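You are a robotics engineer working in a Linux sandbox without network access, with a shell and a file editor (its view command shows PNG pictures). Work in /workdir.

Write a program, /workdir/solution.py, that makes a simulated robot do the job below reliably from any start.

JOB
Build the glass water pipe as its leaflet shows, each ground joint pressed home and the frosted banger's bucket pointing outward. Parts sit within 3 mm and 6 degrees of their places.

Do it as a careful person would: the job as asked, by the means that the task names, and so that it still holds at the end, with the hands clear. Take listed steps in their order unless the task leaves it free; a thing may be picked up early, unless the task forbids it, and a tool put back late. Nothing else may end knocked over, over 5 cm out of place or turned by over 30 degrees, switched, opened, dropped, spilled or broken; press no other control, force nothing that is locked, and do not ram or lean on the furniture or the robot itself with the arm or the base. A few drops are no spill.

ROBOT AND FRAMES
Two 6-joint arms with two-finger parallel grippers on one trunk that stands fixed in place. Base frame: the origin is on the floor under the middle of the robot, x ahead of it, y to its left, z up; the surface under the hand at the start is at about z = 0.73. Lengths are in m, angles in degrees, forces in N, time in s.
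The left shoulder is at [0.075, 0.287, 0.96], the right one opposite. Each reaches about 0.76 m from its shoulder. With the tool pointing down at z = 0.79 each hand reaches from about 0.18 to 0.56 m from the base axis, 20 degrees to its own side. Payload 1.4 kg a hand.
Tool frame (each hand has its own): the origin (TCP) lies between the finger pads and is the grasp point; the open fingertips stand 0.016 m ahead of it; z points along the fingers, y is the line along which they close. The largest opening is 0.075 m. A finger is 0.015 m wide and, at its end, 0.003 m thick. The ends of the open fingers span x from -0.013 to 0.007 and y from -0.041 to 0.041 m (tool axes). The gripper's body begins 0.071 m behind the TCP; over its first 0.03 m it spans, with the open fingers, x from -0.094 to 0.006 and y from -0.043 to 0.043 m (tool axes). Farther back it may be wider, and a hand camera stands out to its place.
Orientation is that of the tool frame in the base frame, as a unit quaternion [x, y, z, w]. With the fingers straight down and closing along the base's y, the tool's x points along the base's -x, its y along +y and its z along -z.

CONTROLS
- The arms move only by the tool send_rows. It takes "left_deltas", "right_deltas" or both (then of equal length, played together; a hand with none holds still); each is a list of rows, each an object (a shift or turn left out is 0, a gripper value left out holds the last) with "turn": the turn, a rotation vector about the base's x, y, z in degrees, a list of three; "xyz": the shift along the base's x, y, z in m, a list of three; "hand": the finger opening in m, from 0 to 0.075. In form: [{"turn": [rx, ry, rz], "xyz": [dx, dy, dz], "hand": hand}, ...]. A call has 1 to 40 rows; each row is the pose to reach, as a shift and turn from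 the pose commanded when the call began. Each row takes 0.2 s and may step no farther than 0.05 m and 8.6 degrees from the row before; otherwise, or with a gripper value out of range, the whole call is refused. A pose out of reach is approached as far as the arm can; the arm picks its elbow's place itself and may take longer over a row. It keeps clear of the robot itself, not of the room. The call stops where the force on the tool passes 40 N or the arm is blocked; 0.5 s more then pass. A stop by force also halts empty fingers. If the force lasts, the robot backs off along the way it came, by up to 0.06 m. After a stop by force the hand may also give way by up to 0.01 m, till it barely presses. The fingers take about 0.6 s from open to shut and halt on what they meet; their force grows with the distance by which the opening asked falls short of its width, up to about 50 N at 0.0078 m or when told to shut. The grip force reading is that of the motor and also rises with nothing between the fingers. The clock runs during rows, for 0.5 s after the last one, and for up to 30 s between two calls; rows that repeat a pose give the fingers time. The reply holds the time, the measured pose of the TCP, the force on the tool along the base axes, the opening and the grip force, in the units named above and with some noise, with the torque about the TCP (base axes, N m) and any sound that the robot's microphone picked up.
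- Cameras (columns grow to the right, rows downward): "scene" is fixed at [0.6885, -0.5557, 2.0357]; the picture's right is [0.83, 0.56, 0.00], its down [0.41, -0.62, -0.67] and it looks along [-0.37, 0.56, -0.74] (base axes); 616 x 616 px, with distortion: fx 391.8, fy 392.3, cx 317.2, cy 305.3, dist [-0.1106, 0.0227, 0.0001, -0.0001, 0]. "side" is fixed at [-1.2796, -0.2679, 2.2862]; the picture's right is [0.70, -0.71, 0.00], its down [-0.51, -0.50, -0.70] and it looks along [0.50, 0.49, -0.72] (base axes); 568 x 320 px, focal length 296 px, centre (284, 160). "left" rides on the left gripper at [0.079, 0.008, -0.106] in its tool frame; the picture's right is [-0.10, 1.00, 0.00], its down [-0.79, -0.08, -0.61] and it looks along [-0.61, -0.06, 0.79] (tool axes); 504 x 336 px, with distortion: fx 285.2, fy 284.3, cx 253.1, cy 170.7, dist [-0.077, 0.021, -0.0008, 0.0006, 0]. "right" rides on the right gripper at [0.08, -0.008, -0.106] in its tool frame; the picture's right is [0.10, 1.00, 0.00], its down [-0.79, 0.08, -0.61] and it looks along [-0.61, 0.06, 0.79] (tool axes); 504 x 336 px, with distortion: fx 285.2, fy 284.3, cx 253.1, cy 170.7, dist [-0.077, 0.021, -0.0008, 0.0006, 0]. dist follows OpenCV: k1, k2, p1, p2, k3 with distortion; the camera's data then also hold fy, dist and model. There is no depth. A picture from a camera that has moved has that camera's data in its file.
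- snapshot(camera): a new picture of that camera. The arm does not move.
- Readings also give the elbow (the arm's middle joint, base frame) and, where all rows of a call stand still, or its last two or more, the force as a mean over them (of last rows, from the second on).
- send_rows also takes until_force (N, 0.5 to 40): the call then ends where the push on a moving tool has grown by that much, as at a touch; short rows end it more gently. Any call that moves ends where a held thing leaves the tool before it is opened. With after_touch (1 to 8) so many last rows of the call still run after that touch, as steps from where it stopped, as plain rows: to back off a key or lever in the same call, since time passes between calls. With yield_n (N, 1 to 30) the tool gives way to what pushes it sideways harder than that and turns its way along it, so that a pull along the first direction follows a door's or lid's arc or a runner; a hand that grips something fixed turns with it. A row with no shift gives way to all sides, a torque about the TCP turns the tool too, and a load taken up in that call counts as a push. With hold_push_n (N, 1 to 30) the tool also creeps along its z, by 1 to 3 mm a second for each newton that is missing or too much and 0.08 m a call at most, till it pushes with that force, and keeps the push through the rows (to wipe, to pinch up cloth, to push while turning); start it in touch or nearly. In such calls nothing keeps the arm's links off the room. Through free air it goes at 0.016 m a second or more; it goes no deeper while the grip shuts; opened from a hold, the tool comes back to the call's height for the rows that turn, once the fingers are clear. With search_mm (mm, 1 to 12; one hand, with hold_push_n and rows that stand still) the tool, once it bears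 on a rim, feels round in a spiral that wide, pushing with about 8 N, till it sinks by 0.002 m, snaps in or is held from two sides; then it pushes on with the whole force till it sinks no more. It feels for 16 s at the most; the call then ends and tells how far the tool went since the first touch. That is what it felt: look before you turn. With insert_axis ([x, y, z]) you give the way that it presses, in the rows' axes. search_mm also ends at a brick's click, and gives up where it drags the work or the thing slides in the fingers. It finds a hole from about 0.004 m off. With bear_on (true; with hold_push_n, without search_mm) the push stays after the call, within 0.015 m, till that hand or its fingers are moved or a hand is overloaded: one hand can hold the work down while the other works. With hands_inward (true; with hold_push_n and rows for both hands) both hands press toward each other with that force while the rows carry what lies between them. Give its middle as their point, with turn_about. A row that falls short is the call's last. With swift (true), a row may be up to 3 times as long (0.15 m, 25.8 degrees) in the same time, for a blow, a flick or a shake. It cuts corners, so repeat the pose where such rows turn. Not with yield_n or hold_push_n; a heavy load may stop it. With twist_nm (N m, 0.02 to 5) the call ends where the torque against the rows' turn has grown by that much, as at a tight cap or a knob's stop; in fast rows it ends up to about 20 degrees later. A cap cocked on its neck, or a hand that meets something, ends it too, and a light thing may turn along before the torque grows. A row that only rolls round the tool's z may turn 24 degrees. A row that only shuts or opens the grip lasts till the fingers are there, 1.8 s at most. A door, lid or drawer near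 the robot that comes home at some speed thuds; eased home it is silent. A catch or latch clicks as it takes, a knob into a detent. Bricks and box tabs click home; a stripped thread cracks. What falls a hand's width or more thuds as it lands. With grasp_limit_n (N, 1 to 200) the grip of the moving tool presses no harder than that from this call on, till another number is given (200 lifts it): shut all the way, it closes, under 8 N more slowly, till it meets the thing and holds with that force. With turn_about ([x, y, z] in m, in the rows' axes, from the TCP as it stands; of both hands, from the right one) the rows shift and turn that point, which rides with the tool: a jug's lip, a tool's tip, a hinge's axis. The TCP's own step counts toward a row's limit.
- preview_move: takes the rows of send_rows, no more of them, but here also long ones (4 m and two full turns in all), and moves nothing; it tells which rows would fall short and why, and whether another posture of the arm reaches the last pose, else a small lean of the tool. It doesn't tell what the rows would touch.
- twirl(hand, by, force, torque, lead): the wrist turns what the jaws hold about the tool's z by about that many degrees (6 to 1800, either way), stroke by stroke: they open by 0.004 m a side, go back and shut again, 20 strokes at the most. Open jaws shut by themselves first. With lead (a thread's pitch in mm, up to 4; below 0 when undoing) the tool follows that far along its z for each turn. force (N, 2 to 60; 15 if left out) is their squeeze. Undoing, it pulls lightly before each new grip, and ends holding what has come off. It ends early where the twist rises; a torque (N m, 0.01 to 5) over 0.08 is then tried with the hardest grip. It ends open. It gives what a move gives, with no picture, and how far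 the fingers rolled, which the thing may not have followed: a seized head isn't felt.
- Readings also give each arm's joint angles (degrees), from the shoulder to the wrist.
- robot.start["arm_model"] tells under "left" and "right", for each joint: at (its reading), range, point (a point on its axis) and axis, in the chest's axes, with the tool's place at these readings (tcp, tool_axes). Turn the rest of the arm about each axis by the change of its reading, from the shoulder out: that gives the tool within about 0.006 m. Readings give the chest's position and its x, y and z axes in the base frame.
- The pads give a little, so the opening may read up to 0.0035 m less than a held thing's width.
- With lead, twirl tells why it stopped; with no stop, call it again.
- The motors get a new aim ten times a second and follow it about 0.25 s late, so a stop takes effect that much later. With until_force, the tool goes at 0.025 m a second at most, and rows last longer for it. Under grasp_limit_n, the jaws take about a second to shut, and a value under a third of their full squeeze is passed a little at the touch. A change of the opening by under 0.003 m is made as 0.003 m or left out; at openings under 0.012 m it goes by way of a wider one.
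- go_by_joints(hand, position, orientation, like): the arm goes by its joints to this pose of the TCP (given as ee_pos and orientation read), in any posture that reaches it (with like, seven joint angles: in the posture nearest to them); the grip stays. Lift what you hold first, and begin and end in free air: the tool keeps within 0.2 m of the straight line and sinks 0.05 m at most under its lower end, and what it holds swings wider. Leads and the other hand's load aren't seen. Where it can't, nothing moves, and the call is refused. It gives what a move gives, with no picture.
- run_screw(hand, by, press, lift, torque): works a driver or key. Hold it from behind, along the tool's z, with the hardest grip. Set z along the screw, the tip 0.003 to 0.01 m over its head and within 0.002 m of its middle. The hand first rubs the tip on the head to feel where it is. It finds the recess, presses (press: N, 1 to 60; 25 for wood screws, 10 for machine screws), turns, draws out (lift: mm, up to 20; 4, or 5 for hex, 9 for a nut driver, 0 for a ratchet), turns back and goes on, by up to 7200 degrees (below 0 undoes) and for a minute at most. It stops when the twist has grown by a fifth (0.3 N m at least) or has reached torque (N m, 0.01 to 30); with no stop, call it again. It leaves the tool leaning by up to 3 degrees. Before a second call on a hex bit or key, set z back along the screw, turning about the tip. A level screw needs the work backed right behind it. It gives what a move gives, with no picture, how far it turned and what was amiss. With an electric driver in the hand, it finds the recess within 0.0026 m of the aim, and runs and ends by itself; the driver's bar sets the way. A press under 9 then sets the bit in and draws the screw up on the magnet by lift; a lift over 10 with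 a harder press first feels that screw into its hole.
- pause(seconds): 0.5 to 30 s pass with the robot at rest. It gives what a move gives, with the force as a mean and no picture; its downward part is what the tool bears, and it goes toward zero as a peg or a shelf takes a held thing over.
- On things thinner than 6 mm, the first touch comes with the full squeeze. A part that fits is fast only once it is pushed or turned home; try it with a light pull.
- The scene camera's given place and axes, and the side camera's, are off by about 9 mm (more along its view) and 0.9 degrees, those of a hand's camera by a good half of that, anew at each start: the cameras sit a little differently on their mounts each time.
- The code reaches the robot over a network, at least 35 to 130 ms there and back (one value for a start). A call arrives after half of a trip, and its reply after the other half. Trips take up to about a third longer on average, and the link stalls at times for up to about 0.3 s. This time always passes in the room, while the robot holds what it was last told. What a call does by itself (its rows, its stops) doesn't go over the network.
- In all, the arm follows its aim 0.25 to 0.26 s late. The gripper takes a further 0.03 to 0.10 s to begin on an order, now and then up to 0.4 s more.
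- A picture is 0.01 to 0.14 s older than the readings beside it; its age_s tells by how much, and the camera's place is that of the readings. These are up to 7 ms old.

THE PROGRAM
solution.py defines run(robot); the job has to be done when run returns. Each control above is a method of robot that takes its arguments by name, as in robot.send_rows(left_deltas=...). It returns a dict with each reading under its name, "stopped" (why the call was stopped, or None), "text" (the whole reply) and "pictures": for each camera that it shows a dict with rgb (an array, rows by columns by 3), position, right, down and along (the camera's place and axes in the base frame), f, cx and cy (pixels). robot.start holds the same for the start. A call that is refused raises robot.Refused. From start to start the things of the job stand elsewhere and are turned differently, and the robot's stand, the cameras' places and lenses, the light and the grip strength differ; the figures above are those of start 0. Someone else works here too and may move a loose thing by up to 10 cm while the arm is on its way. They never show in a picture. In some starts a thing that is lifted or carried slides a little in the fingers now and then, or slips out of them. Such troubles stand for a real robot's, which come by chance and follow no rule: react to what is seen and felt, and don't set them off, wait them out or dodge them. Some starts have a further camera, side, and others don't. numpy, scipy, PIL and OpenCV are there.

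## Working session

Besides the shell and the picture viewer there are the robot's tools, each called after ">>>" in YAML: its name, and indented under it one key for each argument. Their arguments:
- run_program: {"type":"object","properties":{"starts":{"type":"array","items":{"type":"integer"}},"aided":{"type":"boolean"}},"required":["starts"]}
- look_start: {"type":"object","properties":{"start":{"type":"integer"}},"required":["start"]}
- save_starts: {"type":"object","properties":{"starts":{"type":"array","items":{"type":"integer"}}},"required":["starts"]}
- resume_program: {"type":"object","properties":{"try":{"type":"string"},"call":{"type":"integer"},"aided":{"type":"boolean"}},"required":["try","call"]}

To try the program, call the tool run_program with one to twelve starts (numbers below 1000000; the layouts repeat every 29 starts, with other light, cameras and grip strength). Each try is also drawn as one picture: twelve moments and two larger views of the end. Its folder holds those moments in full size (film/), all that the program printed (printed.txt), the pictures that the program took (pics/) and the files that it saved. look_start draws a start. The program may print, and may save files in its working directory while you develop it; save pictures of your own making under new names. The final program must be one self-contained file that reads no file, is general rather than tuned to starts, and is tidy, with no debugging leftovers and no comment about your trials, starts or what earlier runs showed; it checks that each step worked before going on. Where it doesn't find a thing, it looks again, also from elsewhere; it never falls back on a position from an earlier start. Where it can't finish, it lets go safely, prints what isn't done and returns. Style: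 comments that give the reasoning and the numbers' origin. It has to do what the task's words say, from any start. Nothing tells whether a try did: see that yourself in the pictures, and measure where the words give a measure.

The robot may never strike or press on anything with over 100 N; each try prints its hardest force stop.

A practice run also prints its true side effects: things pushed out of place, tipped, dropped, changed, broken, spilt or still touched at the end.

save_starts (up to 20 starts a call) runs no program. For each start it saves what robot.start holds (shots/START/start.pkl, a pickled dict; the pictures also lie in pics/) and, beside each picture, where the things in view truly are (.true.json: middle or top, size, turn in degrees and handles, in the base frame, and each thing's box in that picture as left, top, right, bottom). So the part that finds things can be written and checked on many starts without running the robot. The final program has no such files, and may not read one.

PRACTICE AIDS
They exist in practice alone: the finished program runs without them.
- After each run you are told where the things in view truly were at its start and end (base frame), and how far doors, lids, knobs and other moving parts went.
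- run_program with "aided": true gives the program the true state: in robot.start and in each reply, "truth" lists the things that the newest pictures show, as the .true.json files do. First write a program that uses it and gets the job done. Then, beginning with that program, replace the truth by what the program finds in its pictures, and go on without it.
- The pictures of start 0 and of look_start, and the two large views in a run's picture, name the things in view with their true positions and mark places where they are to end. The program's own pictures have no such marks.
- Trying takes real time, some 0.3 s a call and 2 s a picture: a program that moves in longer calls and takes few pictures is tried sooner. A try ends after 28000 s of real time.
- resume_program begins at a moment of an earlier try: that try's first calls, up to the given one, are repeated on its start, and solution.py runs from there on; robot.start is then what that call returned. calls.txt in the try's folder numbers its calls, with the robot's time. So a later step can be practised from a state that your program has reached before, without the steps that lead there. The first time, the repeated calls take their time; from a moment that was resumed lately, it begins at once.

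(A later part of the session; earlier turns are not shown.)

```bash
cd /workdir && cat devtask.py; cat calls.py; grep -n "long\|base" runs/020_start1165/log.txt | head -60 | cut -c1-260
```

```text
# ---- tracing (development only)
import traceback
LOG=[];CUR={'part':None,'robot':None}
def log(*a): r=CUR['robot'];LOG.append('%4d %6.1f '%(r.n,r.clock)+' '.join(str(x) for x in a))
def mm(v): return '['+' '.join('%.1f'%(x*1e3) for x in v)+']'
def nm(x): return getattr(x,'name',None)
def traced(cls,name,after=None,before=None):
    f=getattr(cls,name)
    def g(s,*a,**k):
        if before: before(s,*a,**k)
        t=time.process_time();r=f(s,*a,**k)
        if after:
            try: after(s,r,time.process_time()-t,*a,**k)
            except Exception: log(traceback.format_exc())
        return r
    setattr(cls,name,g)
class Abort(BaseException): pass
LIMIT=dict(pics=300,setbacks=6)
def t_pic(s,r,dt,arm):
    CUR['pics']=CUR.get('pics',0)+1
    if CUR['pics']>LIMIT['pics'] or CUR.get('setbacks',0)>LIMIT['setbacks']: raise Abort
    for t in getattr(CUR['robot'],'last_truth',[]): CUR['truth'].append(t)
def t_look(s,views,dt,*arms):
    w=s.world;p=CUR['part'];out='look %s %.1fs'%('+'.join(a.name[0] for a in arms),dt);T=CUR['truth'][::-1]
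    if p is not None and not p.lost and not w.base.lost:
        par=w.bodies[SEATS[p.name][0]];t=truth_of(p,T);out+=' ag %.2f'%w.agreement(views,p)
        ref=par if isinstance(p.parent,Arm) and length((p.pose-w.seat(p))[:2,3])<.02 or p.parent is par else p.parent if isinstance(p.parent,Body) else None
        if t:
            e=truth_misfit(p,t,p.pose);tr=ref and truth_of(ref,T)
            if tr: e[:3]-=truth_misfit(ref,tr,ref.pose)[:3]
            out+=' err%s%s tilt true %s est %.1f'%('/'+ref.name if tr else '',mm(e),t['tilt'],angle_between(p.pose[:3,2],UP)/DEG)
        if ref is par: out+=' left %s pag %.2f'%(mm((p.pose-w.seat(p))[:3,3]),w.agreement(views,par))
        if isinstance(p.parent,Arm): out+=' inhand %s'%mm(carry(p.local,p.middle))
    log('   ',out)
def t_install(s,p): CUR['part']=p;CUR['robot'].tag=p.name;log('=====',p.name,'on',nm(p.parent))
def t_move(s,m,dt,p,spare):
    if m is None: return log('  plan none %.1fs'%dt)
    T=p.pose@m.grip;G=m.goal@m.grip;f=lambda T:'yaw %d pitch %d'%(heading(-T[:3,0]+T[:3,2])/DEG,angle_between(T[:3,2],-UP)/DEG*np.sign(-T[2,0]))
    log('  plan %.1fs'%dt,m.arm.name,'seat' if m.to_seat else 'table %s'%mm(m.goal[:3,3]),'merit %.2f'%m.merit,'grip',mm(m.grip[:3,3]),'w %.0f+%.0f'%(m.width*1e3,spare*1e3),'tilt %d->%d'%(angle_between(p.pose[:3,2],UP)/DEG,angle_between(m.goal[:3,2],UP)/DEG),'pick',f(T),'put',f(G))
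def t_play(s,r,dt,arm,aims,opening=None,**k):
    b=brief(s.reply)
    if b or not r or arm.name+'_mean force' in s.reply and len(aims)<14 and abs(s.force(arm)).max()>2.5 or k: log('      play',arm.name[0],len(aims),'F',np.round(s.force(arm),1),'op %.1f'%(arm.opening*1e3),b[:160])
def t_find(s,r,dt,b,*a,**k):
    t=r and truth_of(b,CUR['truth'][::-1]);log('  find',b.name,r,'%.1fs'%dt,mm(truth_misfit(b,t,b.pose)) if t else '')
traced(Hands,'picture',t_pic);traced(Eyes,'look',t_look,lambda s,*a:CUR.update(truth=[]));traced(Builder,'install',None,t_install);traced(Planner,'next_move',t_move);traced(Hands,'play',t_play);traced(Eyes,'find',t_find)
traced(Eyes,'confirm',lambda s,r,dt,b,v:(not r or dt>.15) and log('    confirm',b.name,r,'%.2f'%s.world.agreement(v,b)))
for _n in('survey','examine','take','shove','set_down','enter','press_home','present','recover','aim_at','park','inspect'):
    traced(Builder,_n,(lambda n:lambda s,r,dt,*a,**k:n in('aim_at','examine','survey') and r is False and log('  ->',n,r))(_n),(lambda n:lambda s,*a,**k:n not in('aim_at','park') and log('  '+n,a and nm(a[0]) or ''))(_n))
traced(Hands,'settle',lambda s,r,dt,arm,pose,*a,**k:(r is False or length(between(arm.pose,pose)[0])>.003) and log('      settle',r,mm(between(arm.pose,pose)[0])))
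traced(Planner,'route',lambda s,r,dt,arm,*a,**k:(r is None or min(x.min() for _,x in r)<.004) and log('      route',arm.name,None if r is None else '%.1f'%(1e3*min(x.min() for _,x in r))))
_print=print
def print(*a): CUR['setbacks']=CUR.get('setbacks',0)+1;log('PRINT',*a);'on purpose' in str(a) or _print('%d'%CUR['robot'].n,*a)
def run(robot):
    robot=CUR['robot']=Spy(robot);t0=time.time()
    try:
        b=Builder(robot);robot.world=b.world;robot.hands=b.hands
        if 'dev_setup' in globals(): dev_setup(b,robot)
        try: b.build()
        except Abort: print('ABORT')
        left=[p.name for p in b.parts if p not in b.home]
        print('left',left,'clock %d'%robot.clock,'cpu %d'%time.process_time(),'real %d'%(time.time()-t0),'pics',sum(e['call']=='snapshot' for e in REC))
    except Exception: print(traceback.format_exc()[-700:])
    finally: robot.save();open('log.txt','w').write('\n'.join(LOG)+'\n')
from devload import *
R=load(sys.argv[1]);a,b=int(sys.argv[2]),int(sys.argv[3]);w=World()
for e in R['rec']:
    if a<=e['n']<=b and e['call']!='snapshot':
        k=e['args'];side='left' if 'left_deltas' in k else 'right';rows=k.get(side+'_deltas',[]);r=e['r']
        sd=1 if side=='left' else -1;aim=forward(sd,e['aim'][side])[0]
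        q=np.array(r[side+'_joint angles'])
        print(e['n'],side[0],len(rows),'last',np.round(np.array(rows[-1]['xyz'])*1e3,1),np.round(rows[-1]['turn'],1),'from',np.round(aim[:3,3]*1e3),'got',np.round(np.array(r[side+'_ee_pos'])*1e3,1),'q',q,brief(r)[:200])
4:   4    8.7   find base True 0.2s [2.3 -1.1 -0.2 -1.1]
9:  12   19.1   find long downstem False 1.4s 
14:  16   33.9   find long downstem True 1.9s [0.1 1.9 1.3 0.4]
34:  48   91.5     look r 0.2s ag 0.94 err/base[0.0 0.1 0.3] tilt true 1 est 1.2 left [4.2 -1.5 44.3] pag 0.84 inhand [9.2 0.2 26.6]
36:  51   95.2     look l+r 0.3s ag 0.93 err/base[0.3 0.1 -0.1] tilt true 1 est 0.7 left [3.9 -1.7 44.8] pag 0.78 inhand [9.2 0.2 26.5]
37:  56   98.2     look l+r 0.3s ag 0.94 err/base[0.2 -0.4 -0.4] tilt true 0 est 0.3 left [-0.2 0.2 29.8] pag 0.83 inhand [9.3 0.2 26.4]
39:  63  104.2     look l+r 0.3s ag 0.87 err/base[0.1 0.2 -0.4] tilt true 0 est 0.2 left [-1.0 -0.2 10.4] pag 0.79 inhand [9.1 0.2 26.2]
45:  73  122.9     look l+r 0.3s ag 0.92 err/base[0.2 0.0 0.0] tilt true 0 est 0.3 left [-0.1 0.0 0.3] pag 0.83
46:  74  126.6 ===== long downstem on None
47:  74  126.6   examine long downstem
49:  76  129.5   find long downstem True 0.5s [0.7 1.4 0.2 -0.7]
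51:  78  134.1   find long downstem True 0.9s [0.5 1.5 0.4 -0.0]
53:  78  134.1   take long downstem
58:  88  149.3   set_down long downstem
62:  98  167.6   examine long downstem
64: 100  168.8   find long downstem True 0.5s [0.6 -0.6 -2.5 -1.9]
66: 102  175.2   find long downstem True 0.7s [1.1 1.3 0.2 0.4]
68: 102  175.2   take long downstem
72: 113  193.1   present long downstem
73: 115  197.8     look l 0.2s ag 0.94 err/base[-0.7 0.1 0.7] tilt true 2 est 1.0 left [-7.0 2.1 77.5] pag 0.92 inhand [21.8 0.0 32.7]
74: 116  202.5   enter long downstem
75: 118  202.5     look l+r 0.4s ag 0.93 err/base[0.2 -0.0 0.3] tilt true 2 est 1.5 left [-7.2 2.4 77.8] pag 0.70 inhand [21.7 0.0 32.6]
76: 123  205.8     look l+r 0.4s ag 0.94 err/base[-0.2 0.3 0.7] tilt true 0 est 0.2 left [0.2 -0.3 63.8] pag 0.69 inhand [21.4 -0.0 32.8]
77: 123  205.8     confirm base True 0.69
78: 130  212.9     look l+r 0.4s ag 0.95 err/base[-0.0 0.4 -0.3] tilt true 0 est 0.4 left [1.7 -1.5 45.1] pag 0.73 inhand [21.8 -0.0 32.6]
79: 130  212.9   press_home long downstem
81: 136  224.3     look l+r 0.4s ag 0.80 err/base[-3.8 1.6 0.2] tilt true 2 est 2.2 left [8.1 -1.9 6.0] pag 0.42 inhand [22.0 -0.0 32.5]
82: 136  224.3 PRINT long downstem: it does not go down into its socket
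83: 136  224.3   recover long downstem
84: 138  230.4   set_down long downstem
96: 159  266.3   find base True 1.9s 
115: 188  324.6     look l 0.2s ag 0.86 err/base[-2.1 -0.7 1.1] tilt true 1 est 1.0 left [1.5 -1.5 53.9] pag 0.93 inhand [9.0 -0.1 24.8]
117: 191  328.3     look l+r 0.4s ag 0.66 err/base[-2.7 -0.1 1.7] tilt true 0 est 0.4 left [0.6 -1.1 51.3] pag 0.90 inhand [8.8 -0.2 25.3]
119: 196  331.9     look l+r 0.4s ag 0.72 err/base[-1.4 -0.0 0.8] tilt true 0 est 0.1 left [-0.6 1.0 35.2] pag 0.90 inhand [9.4 -0.1 24.1]
120: 203  338.3     look l+r 0.4s ag 0.60 err/base[-1.6 -0.6 1.0] tilt true 1 est 0.6 left [1.8 -1.6 16.7] pag 0.88 inhand [9.7 -0.1 24.1]
125: 209  345.7     look l+r 0.4s ag 0.47 err/base[-1.0 -0.2 0.8] tilt true 1 est 0.8 left [2.3 -0.9 1.2] pag 0.87 inhand [9.6 -0.1 24.1]
127: 213  350.2     look l+r 0.4s ag 0.66 err/base[0.1 -0.4 -0.4] tilt true 0 est 0.9 left [-0.0 -0.2 0.4] pag 0.85
129: 214  354.5 ===== long downstem on None
130: 214  354.5   examine long downstem
132: 216  356.8   find long downstem True 0.4s [0.4 0.9 1.2 -0.1]
134: 218  361.7   find long downstem True 0.8s [0.6 0.8 0.4 0.4]
136: 218  361.7   take long downstem
140: 228  375.6   present long downstem
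141: 230  381.3     look l 0.2s ag 0.90 err/base[-1.4 -0.8 -0.0] tilt true 1 est 0.3 left [-1.4 0.0 76.2] pag 0.76 inhand [26.7 -0.2 30.3]
142: 231  385.7   enter long downstem
143: 233  385.7     look l+r 0.4s ag 0.92 err/base[-0.8 -1.1 -0.5] tilt true 1 est 1.0 left [-1.6 0.2 76.7] pag 0.72 inhand [27.0 -0.2 29.6]
144: 238  389.1     look l+r 0.3s ag 0.92 err/base[-0.2 -1.0 0.1] tilt true 0 est 0.4 left [1.2 -0.9 64.4] pag 0.75 inhand [27.0 -0.2 29.7]
146: 245  395.1     look l+r 0.4s ag 0.84 err/base[-0.3 0.1 -0.3] tilt true 0 est 0.2 left [0.2 0.1 43.8] pag 0.75 inhand [26.9 -0.2 29.4]
147: 245  395.1   press_home long downstem
150: 252  407.6     look l+r 0.4s ag 0.61 err/base[-2.5 2.1 0.4] tilt true 3 est 3.0 left [8.6 -3.4 5.8] pag 0.53 inhand [26.6 -0.2 29.8]
151: 252  407.6     confirm long downstem True 0.61
152: 252  407.6 PRINT long downstem: it does not go down into its socket
153: 252  407.6   recover long downstem
154: 254  414.0   set_down long downstem
158: 265  435.4 ===== long downstem on None
159: 265  435.4   examine long downstem
161: 267  437.6   find long downstem True 0.4s [-0.0 1.1 1.0 0.4]
163: 269  441.9   find long downstem True 1.0s [0.4 0.8 0.0 0.4]
165: 269  441.9   take long downstem
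170: 282  458.1   present long downstem
```

```bash
cd /workdir && export OMP_NUM_THREADS=1 OPENBLAS_NUM_THREADS=1; sed -n 66,84p runs/020_start1165/log.txt | cut -c1-260; python3 calls.py 020_start1165 119 138 2>&1 | cut -c1-330;  python3 calls.py 020_start1165 239 254 2>&1 | cut -c1-330; cat src/20_kin.py
```

```text
 102  175.2   find long downstem True 0.7s [1.1 1.3 0.2 0.4]
 102  175.2   plan 1.1s left seat merit 3.73 grip [7.8 -0.0 79.8] w 23+18 tilt 84->0 pick yaw -103 pitch -39 put yaw -14 pitch 44
 102  175.2   take long downstem
 104  183.6     look l 0.2s ag 0.95 err[0.7 1.4 0.4 0.8] tilt true 85 est 84.0
 108  186.8     look l 0.1s ag 0.93 err[0.7 1.3 0.3 0.9] tilt true 85 est 83.9
 112  191.5       play l 5 F [-0.5  0.7  0.5] op 21.6 
 113  193.1   present long downstem
 115  197.8     look l 0.2s ag 0.94 err/base[-0.7 0.1 0.7] tilt true 2 est 1.0 left [-7.0 2.1 77.5] pag 0.92 inhand [21.8 0.0 32.7]
 116  202.5   enter long downstem
 118  202.5     look l+r 0.4s ag 0.93 err/base[0.2 -0.0 0.3] tilt true 2 est 1.5 left [-7.2 2.4 77.8] pag 0.70 inhand [21.7 0.0 32.6]
 123  205.8     look l+r 0.4s ag 0.94 err/base[-0.2 0.3 0.7] tilt true 0 est 0.2 left [0.2 -0.3 63.8] pag 0.69 inhand [21.4 -0.0 32.8]
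 123  205.8     confirm base True 0.69
 130  212.9     look l+r 0.4s ag 0.95 err/base[-0.0 0.4 -0.3] tilt true 0 est 0.4 left [1.7 -1.5 45.1] pag 0.73 inhand [21.8 -0.0 32.6]
 130  212.9   press_home long downstem
 132  218.0       play l 5 F [-3.1  1.   5.8] op 21.6 
 136  224.3     look l+r 0.4s ag 0.80 err/base[-3.8 1.6 0.2] tilt true 2 est 2.2 left [8.1 -1.9 6.0] pag 0.42 inhand [22.0 -0.0 32.5]
 136  224.3 PRINT long downstem: it does not go down into its socket
 136  224.3   recover long downstem
 138  230.4   set_down long downstem
119 l 2 last [  5.2  -1.7 -14. ] [-0.4 -1.1 -0.2] from [492. 152. 910.] got [496.1 150.3 898.3] q [ 20.4  16.7   0.  114.4   3.3  95.2   4.9] 
120 l 1 last [-4.1  1.4 -1.9] [ 0.1  0.  -0.1] from [497. 150. 896.] got [492.1 151.7 893. ] q [ 20.4  16.6   0.  115.5   2.7  95.2   4.9] 
121 l 1 last [-0.1  0.   3.4] [-0.  -0.3 -0.1] from [493. 151. 895.] got [491.7 151.9 895.3] q [ 20.4  16.1   0.  115.8   2.6  95.1   4.6] 
124 l 1 last [-0.1  0.4 -3.8] [-0.1  0.1  0.2] from [493. 152. 898.] got [491.2 152.  893.7] q [ 20.4  16.    0.  116.7   1.2  95.1   4.5] 
125 l 1 last [ 0.4 -1.3 -0.9] [-0.1  0.3  0. ] from [493. 152. 894.] got [491.6 151.6 892.4] q [ 20.3  16.3   0.  116.3   1.6  94.8   4.6] 
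126 l 1 last [-0.  -0.9  0.4] [ 0.  -0.1  0.1] from [493. 151. 893.] got [491.6 149.6 892.8] q [ 20.6  16.4   0.  116.1   1.8  95.    4.8] 
127 l 7 last [ -0.  -0. -16.] [0. 0. 0.] from [493. 150. 894.] got [493.  149.8 879.7] q [ 20.5  18.2   0.  117.2  -1.   95.1   4.9] 
128 l 4 last [-0.   0.  -2.9] [0. 0. 0.] from [493. 150. 878.] got [493.3 149.6 876.6] q [ 20.5  18.6   0.  117.4  -1.6  95.1   4.9] 
131 l 12 last [ -2.9   1.5 -39.9] [ 0.1 -0.4  0. ] from [493. 150. 875.] got [490.  150.9 836.8] q [ 20.5  23.2   0.  122.5 -12.   95.2   4.9] 
132 l 5 last [-0.1  0.  -9. ] [0. 0. 0.] from [490. 151. 835.] got [491.1 151.4 832.1] q [ 20.5  24.    0.  122.9 -13.5  95.2   4.9] 
133 l 15 last [-22.5   7.9 -24.2] [ 2.   5.8 -0.1] from [490. 151. 826.] got [490.2 151.1 831. ] q [ 20.6  24.1   0.  123.1 -13.8  95.5   4.8] 
134 l 10 last [ 46.8 -16.3  56.4] [ -4.5 -12.7   0.3] from [467. 159. 802.] got [496.2 149.5 837.6] q [ 20.7  23.9   0.  122.5 -14.4  95.8   4.9] 
137 l 3 last [-0.4  0.2 30.2] [-0. -0.  0.] from [514. 143. 858.] got [500.7 148.2 869.6] q [ 20.7  19.7   0.  120.5  -9.7  96.    4.8] 
138 r 18 last [-273.8 -406.   166.5] [-29.9  31.9 -88.7] from [576.  71. 861.] got [ 303.1 -331.1 1026.5] q [ -6.9 -21.1   0.  112.7  60.7  88.8  -6.8] 
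239 l 1 last [-1.1  0.4 -4.4] [0.3 0.1 0.2] from [537. 152. 897.] got [537.1 152.  895.3] q [ 18.2  21.7   0.  113.6  -8.8  93.6   2.1] 
240 l 1 last [-0.5 -0.4 -1.9] [-0.  -0.1 -0.1] from [536. 152. 892.] got [536.2 151.4 892.1] q [ 18.3  22.    0.  113.9  -9.2  93.6   2.2] 
241 l 1 last [0.4 0.2 1.3] [-0.1 -0.3 -0.1] from [535. 152. 891.] got [535.5 152.7 890.5] q [ 18.1  22.    0.  114.3  -9.6  93.4   2.2] 
242 l 6 last [ -0.1  -0.  -13. ] [0. 0. 0.] from [536. 152. 892.] got [535.4 152.2 882.4] q [ 18.2  22.9   0.  115.5 -12.1  93.4   2.2] 
243 l 4 last [-0.1  0.  -5. ] [0. 0. 0.] from [536. 152. 879.] got [536.4 152.  876.3] q [ 18.2  23.9   0.  115.6 -13.1  93.4   2.2] 
246 l 11 last [ -0.9  -0.2 -38.5] [ 0.2 -0.  -0.1] from [536. 152. 874.] got [536.  151.2 837.2] q [ 18.3  29.4   0.  118.3 -21.4  93.4   2.2] 
247 l 5 last [-0.1  0.  -8.1] [0. 0. 0.] from [535. 152. 835.] got [536.5 151.  833.7] q [ 18.3  30.1   0.  118.7 -22.9  93.4   2.2] 
248 l 4 last [-0.1  0.  -4.6] [0. 0. 0.] from [535. 152. 827.] got [536.5 150.5 833.3] q [ 18.4  30.2   0.  118.8 -23.2  93.5   2.2] 
249 l 15 last [-21.9   7.  -27.6] [ 1.9  6.  -0.1] from [535. 152. 823.] got [536.1 152.2 831.8] q [ 18.2  30.2   0.  119.4 -24.2  93.5   2.2] 
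250 l 11 last [ 46.1 -14.7  65.5] [ -4.4 -13.5   0.2] from [513. 159. 795.] got [542.2 149.2 839.3] q [ 18.4  30.1   0.  119.2 -25.9  93.7   2. ] 
253 l 3 last [-0.3  0.2 30.4] [-0. -0.  0.] from [559. 144. 861.] got [547.1 149.9 871.5] q [ 18.1  26.    0.  117.1 -20.6  93.6   2. ] 
254 r 17 last [-238.9 -399.7  151.9] [-19.2  21.7 -87.5] from [541.  66. 875.] got [ 302.5 -333.9 1027.6] q [ -7.7 -21.2   0.  112.6  60.7  88.4  -7.3] 
# ----------------------------------------------------------------------------- the arms
# Joint ranges and link lengths are those of robot.start["arm_model"], turned back to zero angles.
# side is 1 for the left arm and -1 for the right one, its mirror image.

JOINT_LOW = np.array([-148, -88, 2, -88, 2, -118]) * DEG
JOINT_HIGH = np.array([173, 118, 175, 88, 178, 118]) * DEG
ELBOW_STRAIGHT = np.arctan2(0.06, 0.245)
UPPER_ARM, FOREARM, WRIST_LINK, TOOL_LENGTH, TOOL_OFFSET = 0.264, np.hypot(0.06, 0.245), 0.074, 0.1663, 0.044
GIVE = np.array([0, 0.044, 0.05, 0.36, 0.88, 0]) * DEG  # per N m, beyond what a joint's reading shows
STIFFNESS = np.array([80, 80, 80, 10, 10, 10])  # N m per radian with which each joint follows its aim
MOST_LAG = 10 * DEG  # from about 13 degrees between a joint and its aim, the arm counts as blocked
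SHOULDER = {side: np.array([0.06, 0.3 * side, 0.96]) for side in (1, -1)}


def arm_plane(yaw):
    """The level directions along and across the upright plane in which the arm folds."""
    c, s = np.cos(yaw), np.sin(yaw)
    return np.stack([c, s, 0 * c], -1), np.stack([-s, c, 0 * c], -1)


def leaning(angle, first, second):
    return np.cos(angle)[..., None] * first + np.sin(angle)[..., None] * second


def forward(side, q):
    """Tool pose, and a point on each joint's axis with its direction."""
    q1, q2, q3, q4, q5, q6 = np.moveaxis(q, -1, 0)
    out, across = arm_plane(-side * q1)
    link, hinge = leaning(q2 + q3 + q4, UP, out), leaning(q2 + q3 + q4, out, -UP)
    z = leaning(q5, -side * across, link)
    x = leaning(-side * q6, hinge, np.cross(z, hinge))
    shoulder = SHOULDER[side] + 0.02 * out
    elbow = shoulder + UPPER_ARM * leaning(q2, UP, out)
    fourth = elbow + FOREARM * leaning(q2 + q3 - ELBOW_STRAIGHT, UP, out)
    wrist = fourth + WRIST_LINK * link
    tool = frame(wrist + TOOL_OFFSET * x + TOOL_LENGTH * z, np.stack([x, np.cross(z, x), z], -1))
    points = np.stack([shoulder - 0.02 * out, shoulder, elbow, fourth, wrist, wrist + 0.035 * z], -2)
    return tool, points, np.stack([0 * out - side * UP, across, across, across, -side * hinge, -side * z], -2)


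def joints_for(side, pose):
    """Joint angles, elbow up, for a tool pose; out of reach the elbow comes out overstretched."""
    x, z = pose[..., :3, 0], pose[..., :3, 2]
    wrist = pose[..., :3, 3] - TOOL_OFFSET * x - TOOL_LENGTH * z - SHOULDER[side]
    out, across = arm_plane(heading(wrist))
    lean = np.arctan2((z * out).sum(-1), z[..., 2]) % (2 * np.pi)
    reach = (wrist * out).sum(-1) - WRIST_LINK * np.sin(lean) - 0.02
    rise = wrist[..., 2] - WRIST_LINK * np.cos(lean)
    cosine = (reach ** 2 + rise ** 2 - UPPER_ARM ** 2 - FOREARM ** 2) / (2 * UPPER_ARM * FOREARM)
    bend = np.where(cosine <= 1, np.arccos(np.clip(cosine, -1, 1)), 1 - cosine)
    q2 = np.arctan2(reach, rise) - np.arctan2(FOREARM * np.sin(bend), UPPER_ARM + FOREARM * np.cos(bend))
    q3 = bend + ELBOW_STRAIGHT
    hinge = leaning(lean, out, -UP)
    roll = np.arctan2((x * np.cross(z, hinge)).sum(-1), (x * hinge).sum(-1))
    return np.stack([-side * heading(wrist), q2, q3, lean - q2 - q3, angle_between(z, -side * across), -side * roll], -1)


def joint_margin(q):
    """How far, as an angle, the nearest joint is from its stop. The elbow counts half from straight,
    where a few degrees give next to no further reach, and stops short of folding onto the trunk.
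    The fifth joint keeps away from its ends, where the fourth and sixth line up."""
    elbow, fifth = q[..., 2], q[..., 4]
    return np.minimum.reduce([np.minimum(q - JOINT_LOW, JOINT_HIGH - q).min(-1), 150 * DEG - elbow,
                              (elbow - ELBOW_STRAIGHT) / 2 - 5 * DEG, 75 * DEG - abs(fifth - 90 * DEG)])


def sag(q):
    """By how much each joint gives under the arm's weight: the torque in N m, from rough masses, times GIVE."""
    _, q2, q3, q4, q5, _ = np.moveaxis(q, -1, 0)
    fourth = np.sin(q2 + q3 + q4) * (1.125 + 0.59 * np.sin(q5))
    third = fourth + 5.07 * np.sin(q2 + q3 - ELBOW_STRAIGHT)
    return GIVE * np.stack([0 * q2, third + 8.29 * np.sin(q2), third, fourth, -0.59 * np.cos(q5) * np.cos(q2 + q3 + q4), 0 * q2], -1)


def lag_per_newton(points, axes, through):
    """By how much each joint has to be aimed past its place for a push straight down through a point."""
    return (np.cross(axes, through - points) @ -UP) * (1 / STIFFNESS + GIVE)


def calibration(side):
    """The readings are right, on average, for a tool that points down in the middle of its workspace. An error in a
    joint thus comes with a small motion of the whole arm about its shoulder that makes up for it there.
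    Gives that motion for each joint's error, and for the sag."""
    places = np.transpose(combinations((0.34, 0.49), (0.2 * side, 0.43 * side), (0.89, 1.07)))
    q = joints_for(side, frame(places, tool_axes(0.0, 0.0)))
    _, points, axes = forward(side, q)
    by_joint = np.cross(axes, places[:, None] - points).swapaxes(1, 2)
    undo = -np.linalg.pinv(np.concatenate([np.c_[np.eye(3), skew(SHOULDER[side] - place)] for place in places]))
    return undo @ by_joint.reshape(-1, 6), undo @ (by_joint @ sag(q)[..., None]).ravel()
```

```bash
cd /workdir && export OMP_NUM_THREADS=1 OPENBLAS_NUM_THREADS=1; for s in 1161 1188; do echo == $s; grep -n -B9 "does not go down" runs/020_start$s/log.txt | cut -c1-220; done; cat devload.py | head -40
```

```text
== 1161
130- 197  340.2   enter long downstem
131- 199  340.2     look l+r 0.4s ag 0.91 err/base[-0.7 2.2 -0.1] tilt true 0 est 0.3 left [-0.0 -4.0 83.9] pag 0.90 inhand [23.7 0.4 26.9]
132- 202  343.8       settle True [0.5 -0.4 3.0]
133- 204  343.8     look l+r 0.4s ag 0.92 err/base[0.2 0.8 -0.2] tilt true 0 est 0.2 left [-0.1 -0.9 60.1] pag 0.90 inhand [23.6 0.5 27.0]
134- 210  349.8     look l+r 0.4s ag 0.90 err/base[0.7 0.1 -0.5] tilt true 0 est 0.3 left [-1.5 1.1 43.0] pag 0.90 inhand [23.8 0.4 26.7]
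135- 210  349.8   press_home long downstem
136- 212  355.2       play r 6 F [-2.3 -2.6  3.5] op 21.6 
137- 213  356.9       play r 5 F [-3.7 -4.4  5.8] op 21.6 
138- 217  364.2     look l+r 0.4s ag 0.80 err/base[-1.4 -0.7 -0.3] tilt true 2 est 2.0 left [5.8 2.5 5.4] pag 0.48 inhand [23.8 0.5 26.8]
139: 217  364.2 PRINT long downstem: it does not go down into its socket
== 1188
98- 153  243.8     look l 0.2s ag 0.94 err/base[-0.6 -0.2 -0.3] tilt true 1 est 1.3 left [-4.4 0.0 77.5] pag 0.96 inhand [21.8 0.4 31.9]
99- 154  247.9   enter long downstem
100- 156  247.9     look l+r 0.4s ag 0.92 err/base[0.9 -0.5 -0.6] tilt true 1 est 1.5 left [-5.1 0.5 78.1] pag 0.92 inhand [22.0 0.4 31.3]
101- 160  250.2     look l+r 0.4s ag 0.95 err/base[0.3 -0.5 -0.3] tilt true 0 est 0.2 left [1.2 0.6 63.8] pag 0.92 inhand [22.0 0.4 31.3]
102- 166  255.1     look l+r 0.4s ag 0.71 err/base[0.6 -0.6 -3.5] tilt true 1 est 0.2 left [0.8 -0.5 45.3] pag 0.91 inhand [22.3 0.2 31.1]
103- 166  255.1   press_home long downstem
104- 167  258.7       play l 12 F [-6.8  2.1 10.8] op 21.4 
105- 170  261.6     look l+r 0.3s ag 0.68 err[0.8 -0.3 -3.0 -1.1] tilt true 7 est 8.2 inhand [23.2 0.2 30.5]
106- 170  261.6     confirm long downstem True 0.82
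107: 170  261.6 PRINT long downstem: it does not go down into its socket
--
125- 196  311.7     confirm base True 0.92
126- 197  316.5   enter long downstem
127- 199  316.5     look l+r 0.5s ag 0.93 err[0.6 -1.4 -1.1] tilt true 2 est 1.3 inhand [21.8 0.5 31.9]
128- 204  320.1     look l+r 0.4s ag 0.92 err/base[0.0 -1.1 -1.8] tilt true 0 est 0.1 left [1.3 -2.1 64.3] pag 0.85 inhand [22.1 0.5 31.5]
129- 210  325.8     look l+r 0.4s ag 0.94 err/base[0.8 -0.9 -0.0] tilt true 0 est 0.5 left [-0.5 -2.6 37.9] pag 0.88 inhand [22.1 0.4 32.1]
130- 210  325.8   press_home long downstem
131- 211  329.0       play l 10 F [-4.4  2.   6.3] op 21.4 
132- 213  334.9       play l 10 F [ 1.1 -0.4  6. ] op 21.4 
133- 216  337.9     look l+r 0.4s ag 0.73 err/base[-3.2 0.2 0.2] tilt true 2 est 2.0 left [8.9 -3.0 15.0] pag 0.35 inhand [22.3 0.4 31.9]
134: 216  337.9 PRINT long downstem: it does not go down into its socket
import pickle,sys,glob,os,subprocess,time
_src=''.join(open(f).read() for f in sorted(glob.glob('/workdir/src/[0-9]*.py')))
open('/tmp/lib_%d.py'%os.getpid(),'w').write(_src)
exec(compile(_src,'/tmp/lib_%d.py'%os.getpid(),'exec'))
for _f in('devtruth.py','devrec.py'): exec(compile(open('/workdir/'+_f).read(),_f,'exec'))
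from mont import mont
def load(run):
    p=glob.glob('/workdir/runs/%03d_*/rec.pkl'%run)[0] if isinstance(run,int) else run if run.endswith('.pkl') else '/workdir/runs/%s/rec.pkl'%run
    return pickle.load(open(p,'rb'))
def pic(e):
    c,p=next(iter(e['pics'].items()));p=dict(p);p['rgb']=cv2.imdecode(np.frombuffer(p['rgb'],np.uint8),1);return c,p
def restore(w,st):
    for s,a in w.arms.items():
        d=st['arms'][s];a.errors=d['errors']*('version' in st) if 'pose' not in d else np.zeros(24);a.opening=d['opening'];a.set_read(d['read'])
        if 'pose' in d: a.pose,a.mount=d['pose'],d['mount']
    nodes={n.name:n for n in w.nodes}
    if st['bodies']['base'][1] is not None: w.bench=frame(st['bodies']['base'][1][:3,3])
    for b in w.bodies.values(): b.parent=b.local=None;b.missed=False
    for n,(p,l,*m) in st['bodies'].items():
        if n in w.bodies: b=w.bodies[n];b.parent=None if p is None else nodes[p];b.local=l;b.missed=bool(m and m[0])
PALETTE=np.array([(0,0,0),(200,200,200),(40,140,200),(90,60,60),(255,255,120),(0,0,255),(255,60,0),(0,160,0),(160,200,0),(200,0,130),(0,120,255),(0,255,255),(180,100,255),(120,120,120),(200,255,255)]+[(255,255,255)]*241,'u1')
def overlay(w,v,bodies=None,S=3,crop=None,spacing=3,flip=True,seg=False):
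    im=cv2.resize(v.rgb[...,::-1],None,fx=S,fy=S,interpolation=cv2.INTER_CUBIC)
    im=np.clip(im.astype('f')*200/np.percentile(im,90),0,255).astype('u1')
    if seg: im=cv2.resize((np.moveaxis(v.chances,0,2)@PALETTE[:15]).astype('u1'),im.shape[1::-1])
    P,u,n,l,o=w.outlines(v,bodies or [b for b in w.bodies.values() if not b.lost],spacing)
    if len(u):
        ok=v.edges(u,n,l,2)[1]>0
        for x,k in zip((u+.5)*S-.5,ok): cv2.circle(im,(int(x[0]*16),int(x[1]*16)),10,(0,255,255) if k else (255,0,255),-1,cv2.LINE_AA,4)
    if crop is not None:
        c,r=crop;c=np.clip((np.array(c)*S).astype(int),r*S,np.array(im.shape[1::-1])-r*S);im=im[c[1]-r*S:c[1]+r*S,c[0]-r*S:c[0]+r*S]
    return np.ascontiguousarray(im[::-1,::-1]) if flip else im
def shots(R): return [e for e in R['rec'] if e['call']=='snapshot']
class Bare(View):
    def __init__(s,arm,picture):
        global segment
        k=segment;segment=lambda rgb:np.zeros((15,1,1),"f")
        try: super().__init__(arm,picture)
        finally: segment=k
def view_of(w,e,cls=None):
```

```bash
cd /workdir && export OMP_NUM_THREADS=1 OPENBLAS_NUM_THREADS=1; python3 calls.py 020_start1188 160 172 2>&1 | cut -c1-300;  python3 calls.py 020_start1188 204 216 2>&1 | cut -c1-300; python3 calls.py 020_start1161 207 217 2>&1 | cut -c1-300; sed -n 88,98p runs/020_start1188/log.txt | cut -c1-220; sed -n 107,126p runs/020_start1188/log.txt | cut -c1-220
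```

```text
161 l 1 last [-1.1 -0.4 -3.8] [-0.1  0.1 -0. ] from [492. 150. 900.] got [491.4 149.  897.6] q [ 20.7  15.3   0.  117.6  -0.3  95.3   5.8] 
162 l 1 last [ 1.2 -0.3  0.6] [0.1 0.1 0. ] from [491. 150. 896.] got [491.3 149.3 896.3] q [ 20.6  15.4   0.  117.6  -0.3  95.3   5.8] 
163 l 1 last [ 1.3 -0.6  1.9] [ 0.  -0.   0.1] from [493. 150. 897.] got [493.2 148.7 898.6] q [ 20.6  15.4   0.  117.1   0.   95.3   5.8] 
164 l 7 last [ -0.2  -0.1 -16.4] [0. 0. 0.] from [494. 149. 898.] got [492.7 148.7 883.2] q [ 20.7  17.2   0.  118.7  -3.2  95.3   5.8] 
167 l 12 last [ -1.5   0.1 -40.2] [0.2 0.  0.1] from [494. 149. 882.] got [493.6 147.5 859.3] q [ 20.9  20.3   0.  121.5  -9.9  95.7   6. ] 
168 l 11 last [ 44.6 -15.5  70. ] [ -5.1 -14.    0.4] from [492. 149. 842.] got [522.4 141.5 888.2] q [ 20.6  20.1   0.  120.5 -17.1  96.6   5.5] 
171 l 3 last [-0.3  0.4 30.2] [ 0. -0.  0.] from [537. 134. 912.] got [535.5 137.  936.2] q [ 20.4  16.1   0.  117.  -14.5  96.1   5.6] 
172 r 15 last [-128.7 -352.4  139.3] [-15.4  26.1 -59.5] from [430.  23. 882.] got [ 302.6 -329.6 1019.9] q [ -8.1 -18.7   0.  111.9  62.1  86.   -9.2] 
205 l 1 last [-1.2  2.2 -4.3] [-0.  0. -0.] from [532. 140. 900.] got [531.1 142.4 895.8] q [ 13.5  25.6   0.  102.    9.6  69.5 -21.5] 
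206 l 1 last [1.4 0.1 0.7] [-0.  -0.3 -0.1] from [531. 143. 896.] got [531.9 142.3 896.7] q [ 13.4  25.6   0.  102.    9.3  69.1 -21.7] 
207 l 7 last [ -0.2  -0.  -16.2] [0. 0. 0.] from [533. 143. 896.] got [533.1 142.4 888.1] q [ 13.3  26.3   0.  103.3   6.7  69.1 -21.7] 
208 l 5 last [-0.2  0.  -7.6] [0. 0. 0.] from [532. 143. 880.] got [531.5 142.9 874.6] q [ 13.3  27.5   0.  104.7   4.6  69.1 -21.7] 
211 l 10 last [  0.3   2.  -32.7] [0.4 0.3 0.4] from [532. 143. 873.] got [532.6 142.5 854.7] q [ 13.2  29.8   0.  106.6   0.   68.5 -21.6] 
212 l 14 last [-19.5   7.7 -25. ] [2.1 5.3 0.7] from [532. 145. 840.] got [530.8 145.4 836.8] q [ 13.1  31.9   0.  107.2  -1.4  69.2 -21.8] 
213 l 10 last [-12.1   4.7 -13.5] [1.3 3.1 0.4] from [513. 152. 815.] got [530.5 145.7 836.1] q [ 13.2  31.9   0.  107.3  -1.5  69.5 -21.8] 
214 l 12 last [ 54.6 -21.9  74.6] [ -6.1 -15.4  -2.1] from [501. 157. 802.] got [539.5 142.2 852.8] q [ 13.1  30.8   0.  106.4  -2.2  68.7 -21.8] 
207 r 7 last [  0.    0.  -16.8] [-0.  0.  0.] from [495. 146. 887.] got [495.4 144.  872.2] q [46.3 48.5  0.  74.5  3.7 92.9  0.6] 
208 r 4 last [-0.  -0.  -4.7] [-0.  0.  0.] from [495. 146. 870.] got [495.2 144.7 867.1] q [46.4 49.1  0.  74.8  2.9 92.9  0.7] 
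211 r 11 last [  1.6  -0.8 -38.1] [-0.3  0.1 -0. ] from [495. 146. 865.] got [497.5 143.6 830. ] q [46.1 52.9  0.  76.6 -2.5 93.   0.6] 
212 r 6 last [ -0.   -0.  -10.9] [-0.  0.  0.] from [497. 145. 827.] got [497.1 144.2 825.1] q [46.2 53.5  0.  76.7 -3.2 93.1  0.6] 
213 r 5 last [-0.1 -0.1 -6. ] [-0.  0.  0.] from [497. 145. 816.] got [497.2 144.4 824.7] q [46.3 53.5  0.  76.8 -3.4 93.1  0.6] 
214 r 17 last [-15.9 -16.2 -33.6] [-4.6  4.5  0.1] from [497. 145. 810.] got [497.  144.  823.3] q [46.3 53.5  0.  77.5 -4.3 93.3  0.4] 
215 r 13 last [35.  35.6 84.4] [ 11.  -10.7  -0.2] from [481. 129. 777.] got [501.1 147.9 830.5] q [46.4 53.4  0.  77.2 -5.6 93.7  0.5] 
 138  217.1     look l 0.2s ag 0.94 err[-0.1 -0.1 0.6 0.6] tilt true 85 est 84.3
 138  217.1   find long downstem True 0.5s [-0.3 -0.4 1.0 0.4]
 140  223.7     look l 0.2s ag 0.94 err[-0.2 -0.2 0.4 0.1] tilt true 85 est 84.9
 140  223.7   find long downstem True 0.9s [-0.1 -0.1 0.5 0.3]
 140  223.7   plan 1.3s left seat merit 3.69 grip [7.8 -0.0 79.8] w 23+18 tilt 84->0 pick yaw -114 pitch -39 put yaw -14 pitch 45
 140  223.7   take long downstem
 142  229.1     look l 0.1s ag 0.95 err[-0.1 0.0 0.8 0.6] tilt true 85 est 84.3
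 146  232.4     look l 0.1s ag 0.92 err[-0.3 -0.2 0.9 0.6] tilt true 85 est 84.3
 150  237.3       play l 5 F [-0.4  0.6  0.1] op 21.6 
 151  238.9   present long downstem
 153  243.8     look l 0.2s ag 0.94 err/base[-0.6 -0.2 -0.3] tilt true 1 est 1.3 left [-4.4 0.0 77.5] pag 0.96 inhand [21.8 0.4 31.9]
 170  261.6 PRINT long downstem: it does not go down into its socket
 170  261.6   recover long downstem
 172  267.1   set_down long downstem
 174  274.9     look l 0.1s ag 0.94 err[1.2 0.0 1.0 0.3] tilt true 84 est 83.6 inhand [25.6 -0.2 32.6]
 176  276.1     look l 0.1s ag 0.93 err[0.7 -0.3 0.8 0.3] tilt true 85 est 84.6 inhand [25.6 -0.1 32.6]
 181  285.6 ===== long downstem on None
 181  285.6   examine long downstem
 183  287.7     look l 0.2s ag 0.94 err[1.0 -0.5 0.9 0.1] tilt true 85 est 84.9
 183  287.7   find long downstem True 0.4s [0.7 -0.7 1.6 0.4]
 185  293.0     look l 0.3s ag 0.91 err[1.1 0.2 0.3 -0.0] tilt true 85 est 85.0
 185  293.0   find long downstem True 0.7s [1.5 -0.3 -0.2 -0.3]
 185  293.0   plan 1.3s left seat merit 3.67 grip [7.8 0.0 79.8] w 23+18 tilt 85->0 pick yaw -83 pitch -40 put yaw -44 pitch 45
 185  293.0   take long downstem
 187  298.8     look l 0.2s ag 0.95 err[1.2 0.0 0.2 0.1] tilt true 85 est 84.8
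 190  301.3     look l 0.1s ag 0.95 err[1.0 -0.0 0.4 0.8] tilt true 85 est 84.1
 193  305.2       play l 5 F [ 0.7 -0.7 -0.4] op 21.4 
 194  306.8   present long downstem
 196  311.7     look l 0.2s ag 0.92 err/base[-19.2 5.8 -0.3] tilt true 2 est 1.0 left [-1.0 3.9 78.5] pag 0.42 inhand [21.7 0.5 32.0]
 196  311.7     confirm base True 0.92
 197  316.5   enter long downstem
```

```bash
cd /workdir && export OMP_NUM_THREADS=1 OPENBLAS_NUM_THREADS=1; cat devrec.py | head -50; cat > t_lag.py <<'E'
from devload import *
for run in sorted(glob.glob('runs/019_*'))[:8]:
    R=load(run.split('/')[1]);rec=[e for e in R['rec'] if e['call']=='send_rows']
    L=[];F=[]
    for e,n in zip(rec,rec[1:]):
        side='left' if 'left_deltas' in e['args'] else 'right';sd=1 if side=='left' else -1;r=e['r']
        if r['stopped']: continue
        pose=frame(r[side+'_ee_pos'],Rotation.from_quat(r[side+'_orientation']).as_matrix());q=joints_for(sd,pose)
        lag=n['aim'][side]-q;T,P,A=forward(sd,q)
        J=np.c_[np.cross(A,T[:3,3]-P),A];w=-np.linalg.solve(J,lag*STIFFNESS)
        f=np.array(r.get(side+'_mean force',r[side+'_contact_force']))
        L.append(np.r_[lag/DEG,(forward(sd,n['aim'][side])[0]-T)[:3,3]*1e3]);F.append(np.r_[w[:3],f])
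    L=np.array(L);F=np.array(F);free=abs(F[:,3:]).max(1)<4
    print(run[-4:],'lag med',np.round(np.median(L[free],0),2),'sd',np.round(L[free].std(0),2),'F med',np.round(np.median(F[free,3:],0),1),'pred-read',np.round((F[:,:3]-F[:,3:]).mean(0),1),np.round((F[:,:3]-F[:,3:]).std(0),1))
E
python3 t_lag.py
```

```text
# ---- development recorder (not part of the final program)
import pickle,time,zlib
REC=[]
def snapshot_state(world):
    return dict(version=2,arms={s:dict(errors=a.errors.copy(),read=a.read.copy(),opening=a.opening) for s,a in world.arms.items()},
        bodies={n:(None if b.parent is None else b.parent.name,None if b.local is None else b.local.copy(),b.missed) for n,b in world.bodies.items()})
class Spy:
    def __init__(s,robot): s._r=robot;s.start=robot.start;s.Refused=robot.Refused;s.truth={};s.see(robot.start);s.n=0;s.world=None;s.hands=None;s.tag='';s.clock=0
    def see(s,r):
        if r.get('truth') is not None: s.last_truth=r['truth']
        for t in r.get('truth') or []:
            n=t['name']
            s.truth[n]=t
    def __getattr__(s,name):
        f=getattr(s._r,name)
        def g(**k):
            before=None if s.world is None else snapshot_state(s.world)
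            r=f(**k);s.see(r);s.n+=1;s.clock=r.get('clock',s.clock)
            e=dict(n=s.n,call=name,args=k,tag=s.tag,before=before,r={a:b for a,b in r.items() if a not in('pictures',)})
            if r.get('pictures'): e['pics']={c:{a:(b if a!='rgb' else cv2.imencode('.png',b)[1].tobytes()) for a,b in p.items()} for c,p in r['pictures'].items()}
            if s.hands is not None: e['aim']={a.name:np.array(p) for a,p in s.hands.aim.items()}
            REC.append(e);return r
        return g
    def save(s):
        st={a:b for a,b in s.start.items() if a!='pictures'}
        pics={c:{a:(b if a!='rgb' else cv2.imencode('.png',b)[1].tobytes()) for a,b in p.items()} for c,p in s.start.get('pictures',{}).items() if c in('left','right')}
        pickle.dump(dict(start=st,pics=pics,rec=REC,end=None if s.world is None else snapshot_state(s.world)),open('rec.pkl','wb'))
def brief(r):
    keys=('stops so','clock','left_','right_','chest','head','left joints','right joints','hardest press')
    return ' | '.join(l for l in r['text'].split('\n') if not l.startswith(keys))
1105 lag med [ 0.06 -0.04 -0.02 -0.23  0.02  0.02  0.42  0.18  0.11] sd [0.22 0.44 0.48 0.52 0.22 0.24 1.89 1.9  3.48] F med [0.1 0.  0.2] pred-read [ 0.3 -0.1  0.1] [4.9 3.6 3. ]
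1106 lag med [-0.01  0.09 -0.07 -0.01 -0.04 -0.    0.28  0.14 -0.5 ] sd [0.25 0.42 0.57 0.5  0.23 0.24 2.   1.31 2.91] F med [0.4 0.1 0.2] pred-read [-0.7 -1.6 -0.2] [8.6 4.6 3.4]
1110 lag med [ 0.    0.01 -0.12 -0.07 -0.05 -0.03  0.35 -0.08  0.47] sd [0.18 0.41 0.46 0.59 0.26 0.24 2.21 1.76 4.18] F med [ 0.  -0.1  0.1] pred-read [-0.6  0.  -0.2] [5.3 3.2 2.3]
1111 lag med [ 0.01  0.02 -0.09 -0.12 -0.    0.02  0.44 -0.04  0.  ] sd [0.16 0.4  0.41 0.43 0.28 0.18 1.7  1.39 3.28] F med [0.  0.  0.1] pred-read [-0.5 -0.2 -0.2] [4.3 2.9 2.3]
1112 lag med [ 0.   -0.03  0.04 -0.19 -0.03  0.01  0.28 -0.07 -0.02] sd [0.19 0.65 1.03 1.21 0.25 0.23 3.05 1.99 4.63] F med [0.1 0.1 0.1] pred-read [-5.2 -2.2 -3.8] [79.5 35.8 59.5]
1114 lag med [ 0.04  0.01 -0.04 -0.25  0.05 -0.02  0.59  0.17 -0.34] sd [0.15 0.43 0.5  0.49 0.22 0.2  2.07 1.52 3.65] F med [0.1 0.1 0.1] pred-read [-0.3 -1.   0. ] [5.1 3.4 2.4]
1115 lag med [-0.02 -0.04 -0.05 -0.15 -0.05 -0.03  0.43  0.28 -0.01] sd [0.18 0.44 0.48 0.59 0.24 0.22 2.26 1.93 4.39] F med [ 0.1 -0.2  0.1] pred-read [0.2 0.2 0.1] [5.8 3.6 2.4]
1121 lag med [ 0.01  0.03  0.   -0.16 -0.01  0.02  0.41 -0.08  0.01] sd [0.19 0.39 0.43 0.54 0.23 0.24 2.   1.96 3.23] F med [0.2 0.  0.1] pred-read [-0.2 -0.1  0.1] [3.4 2.7 2.1]
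```

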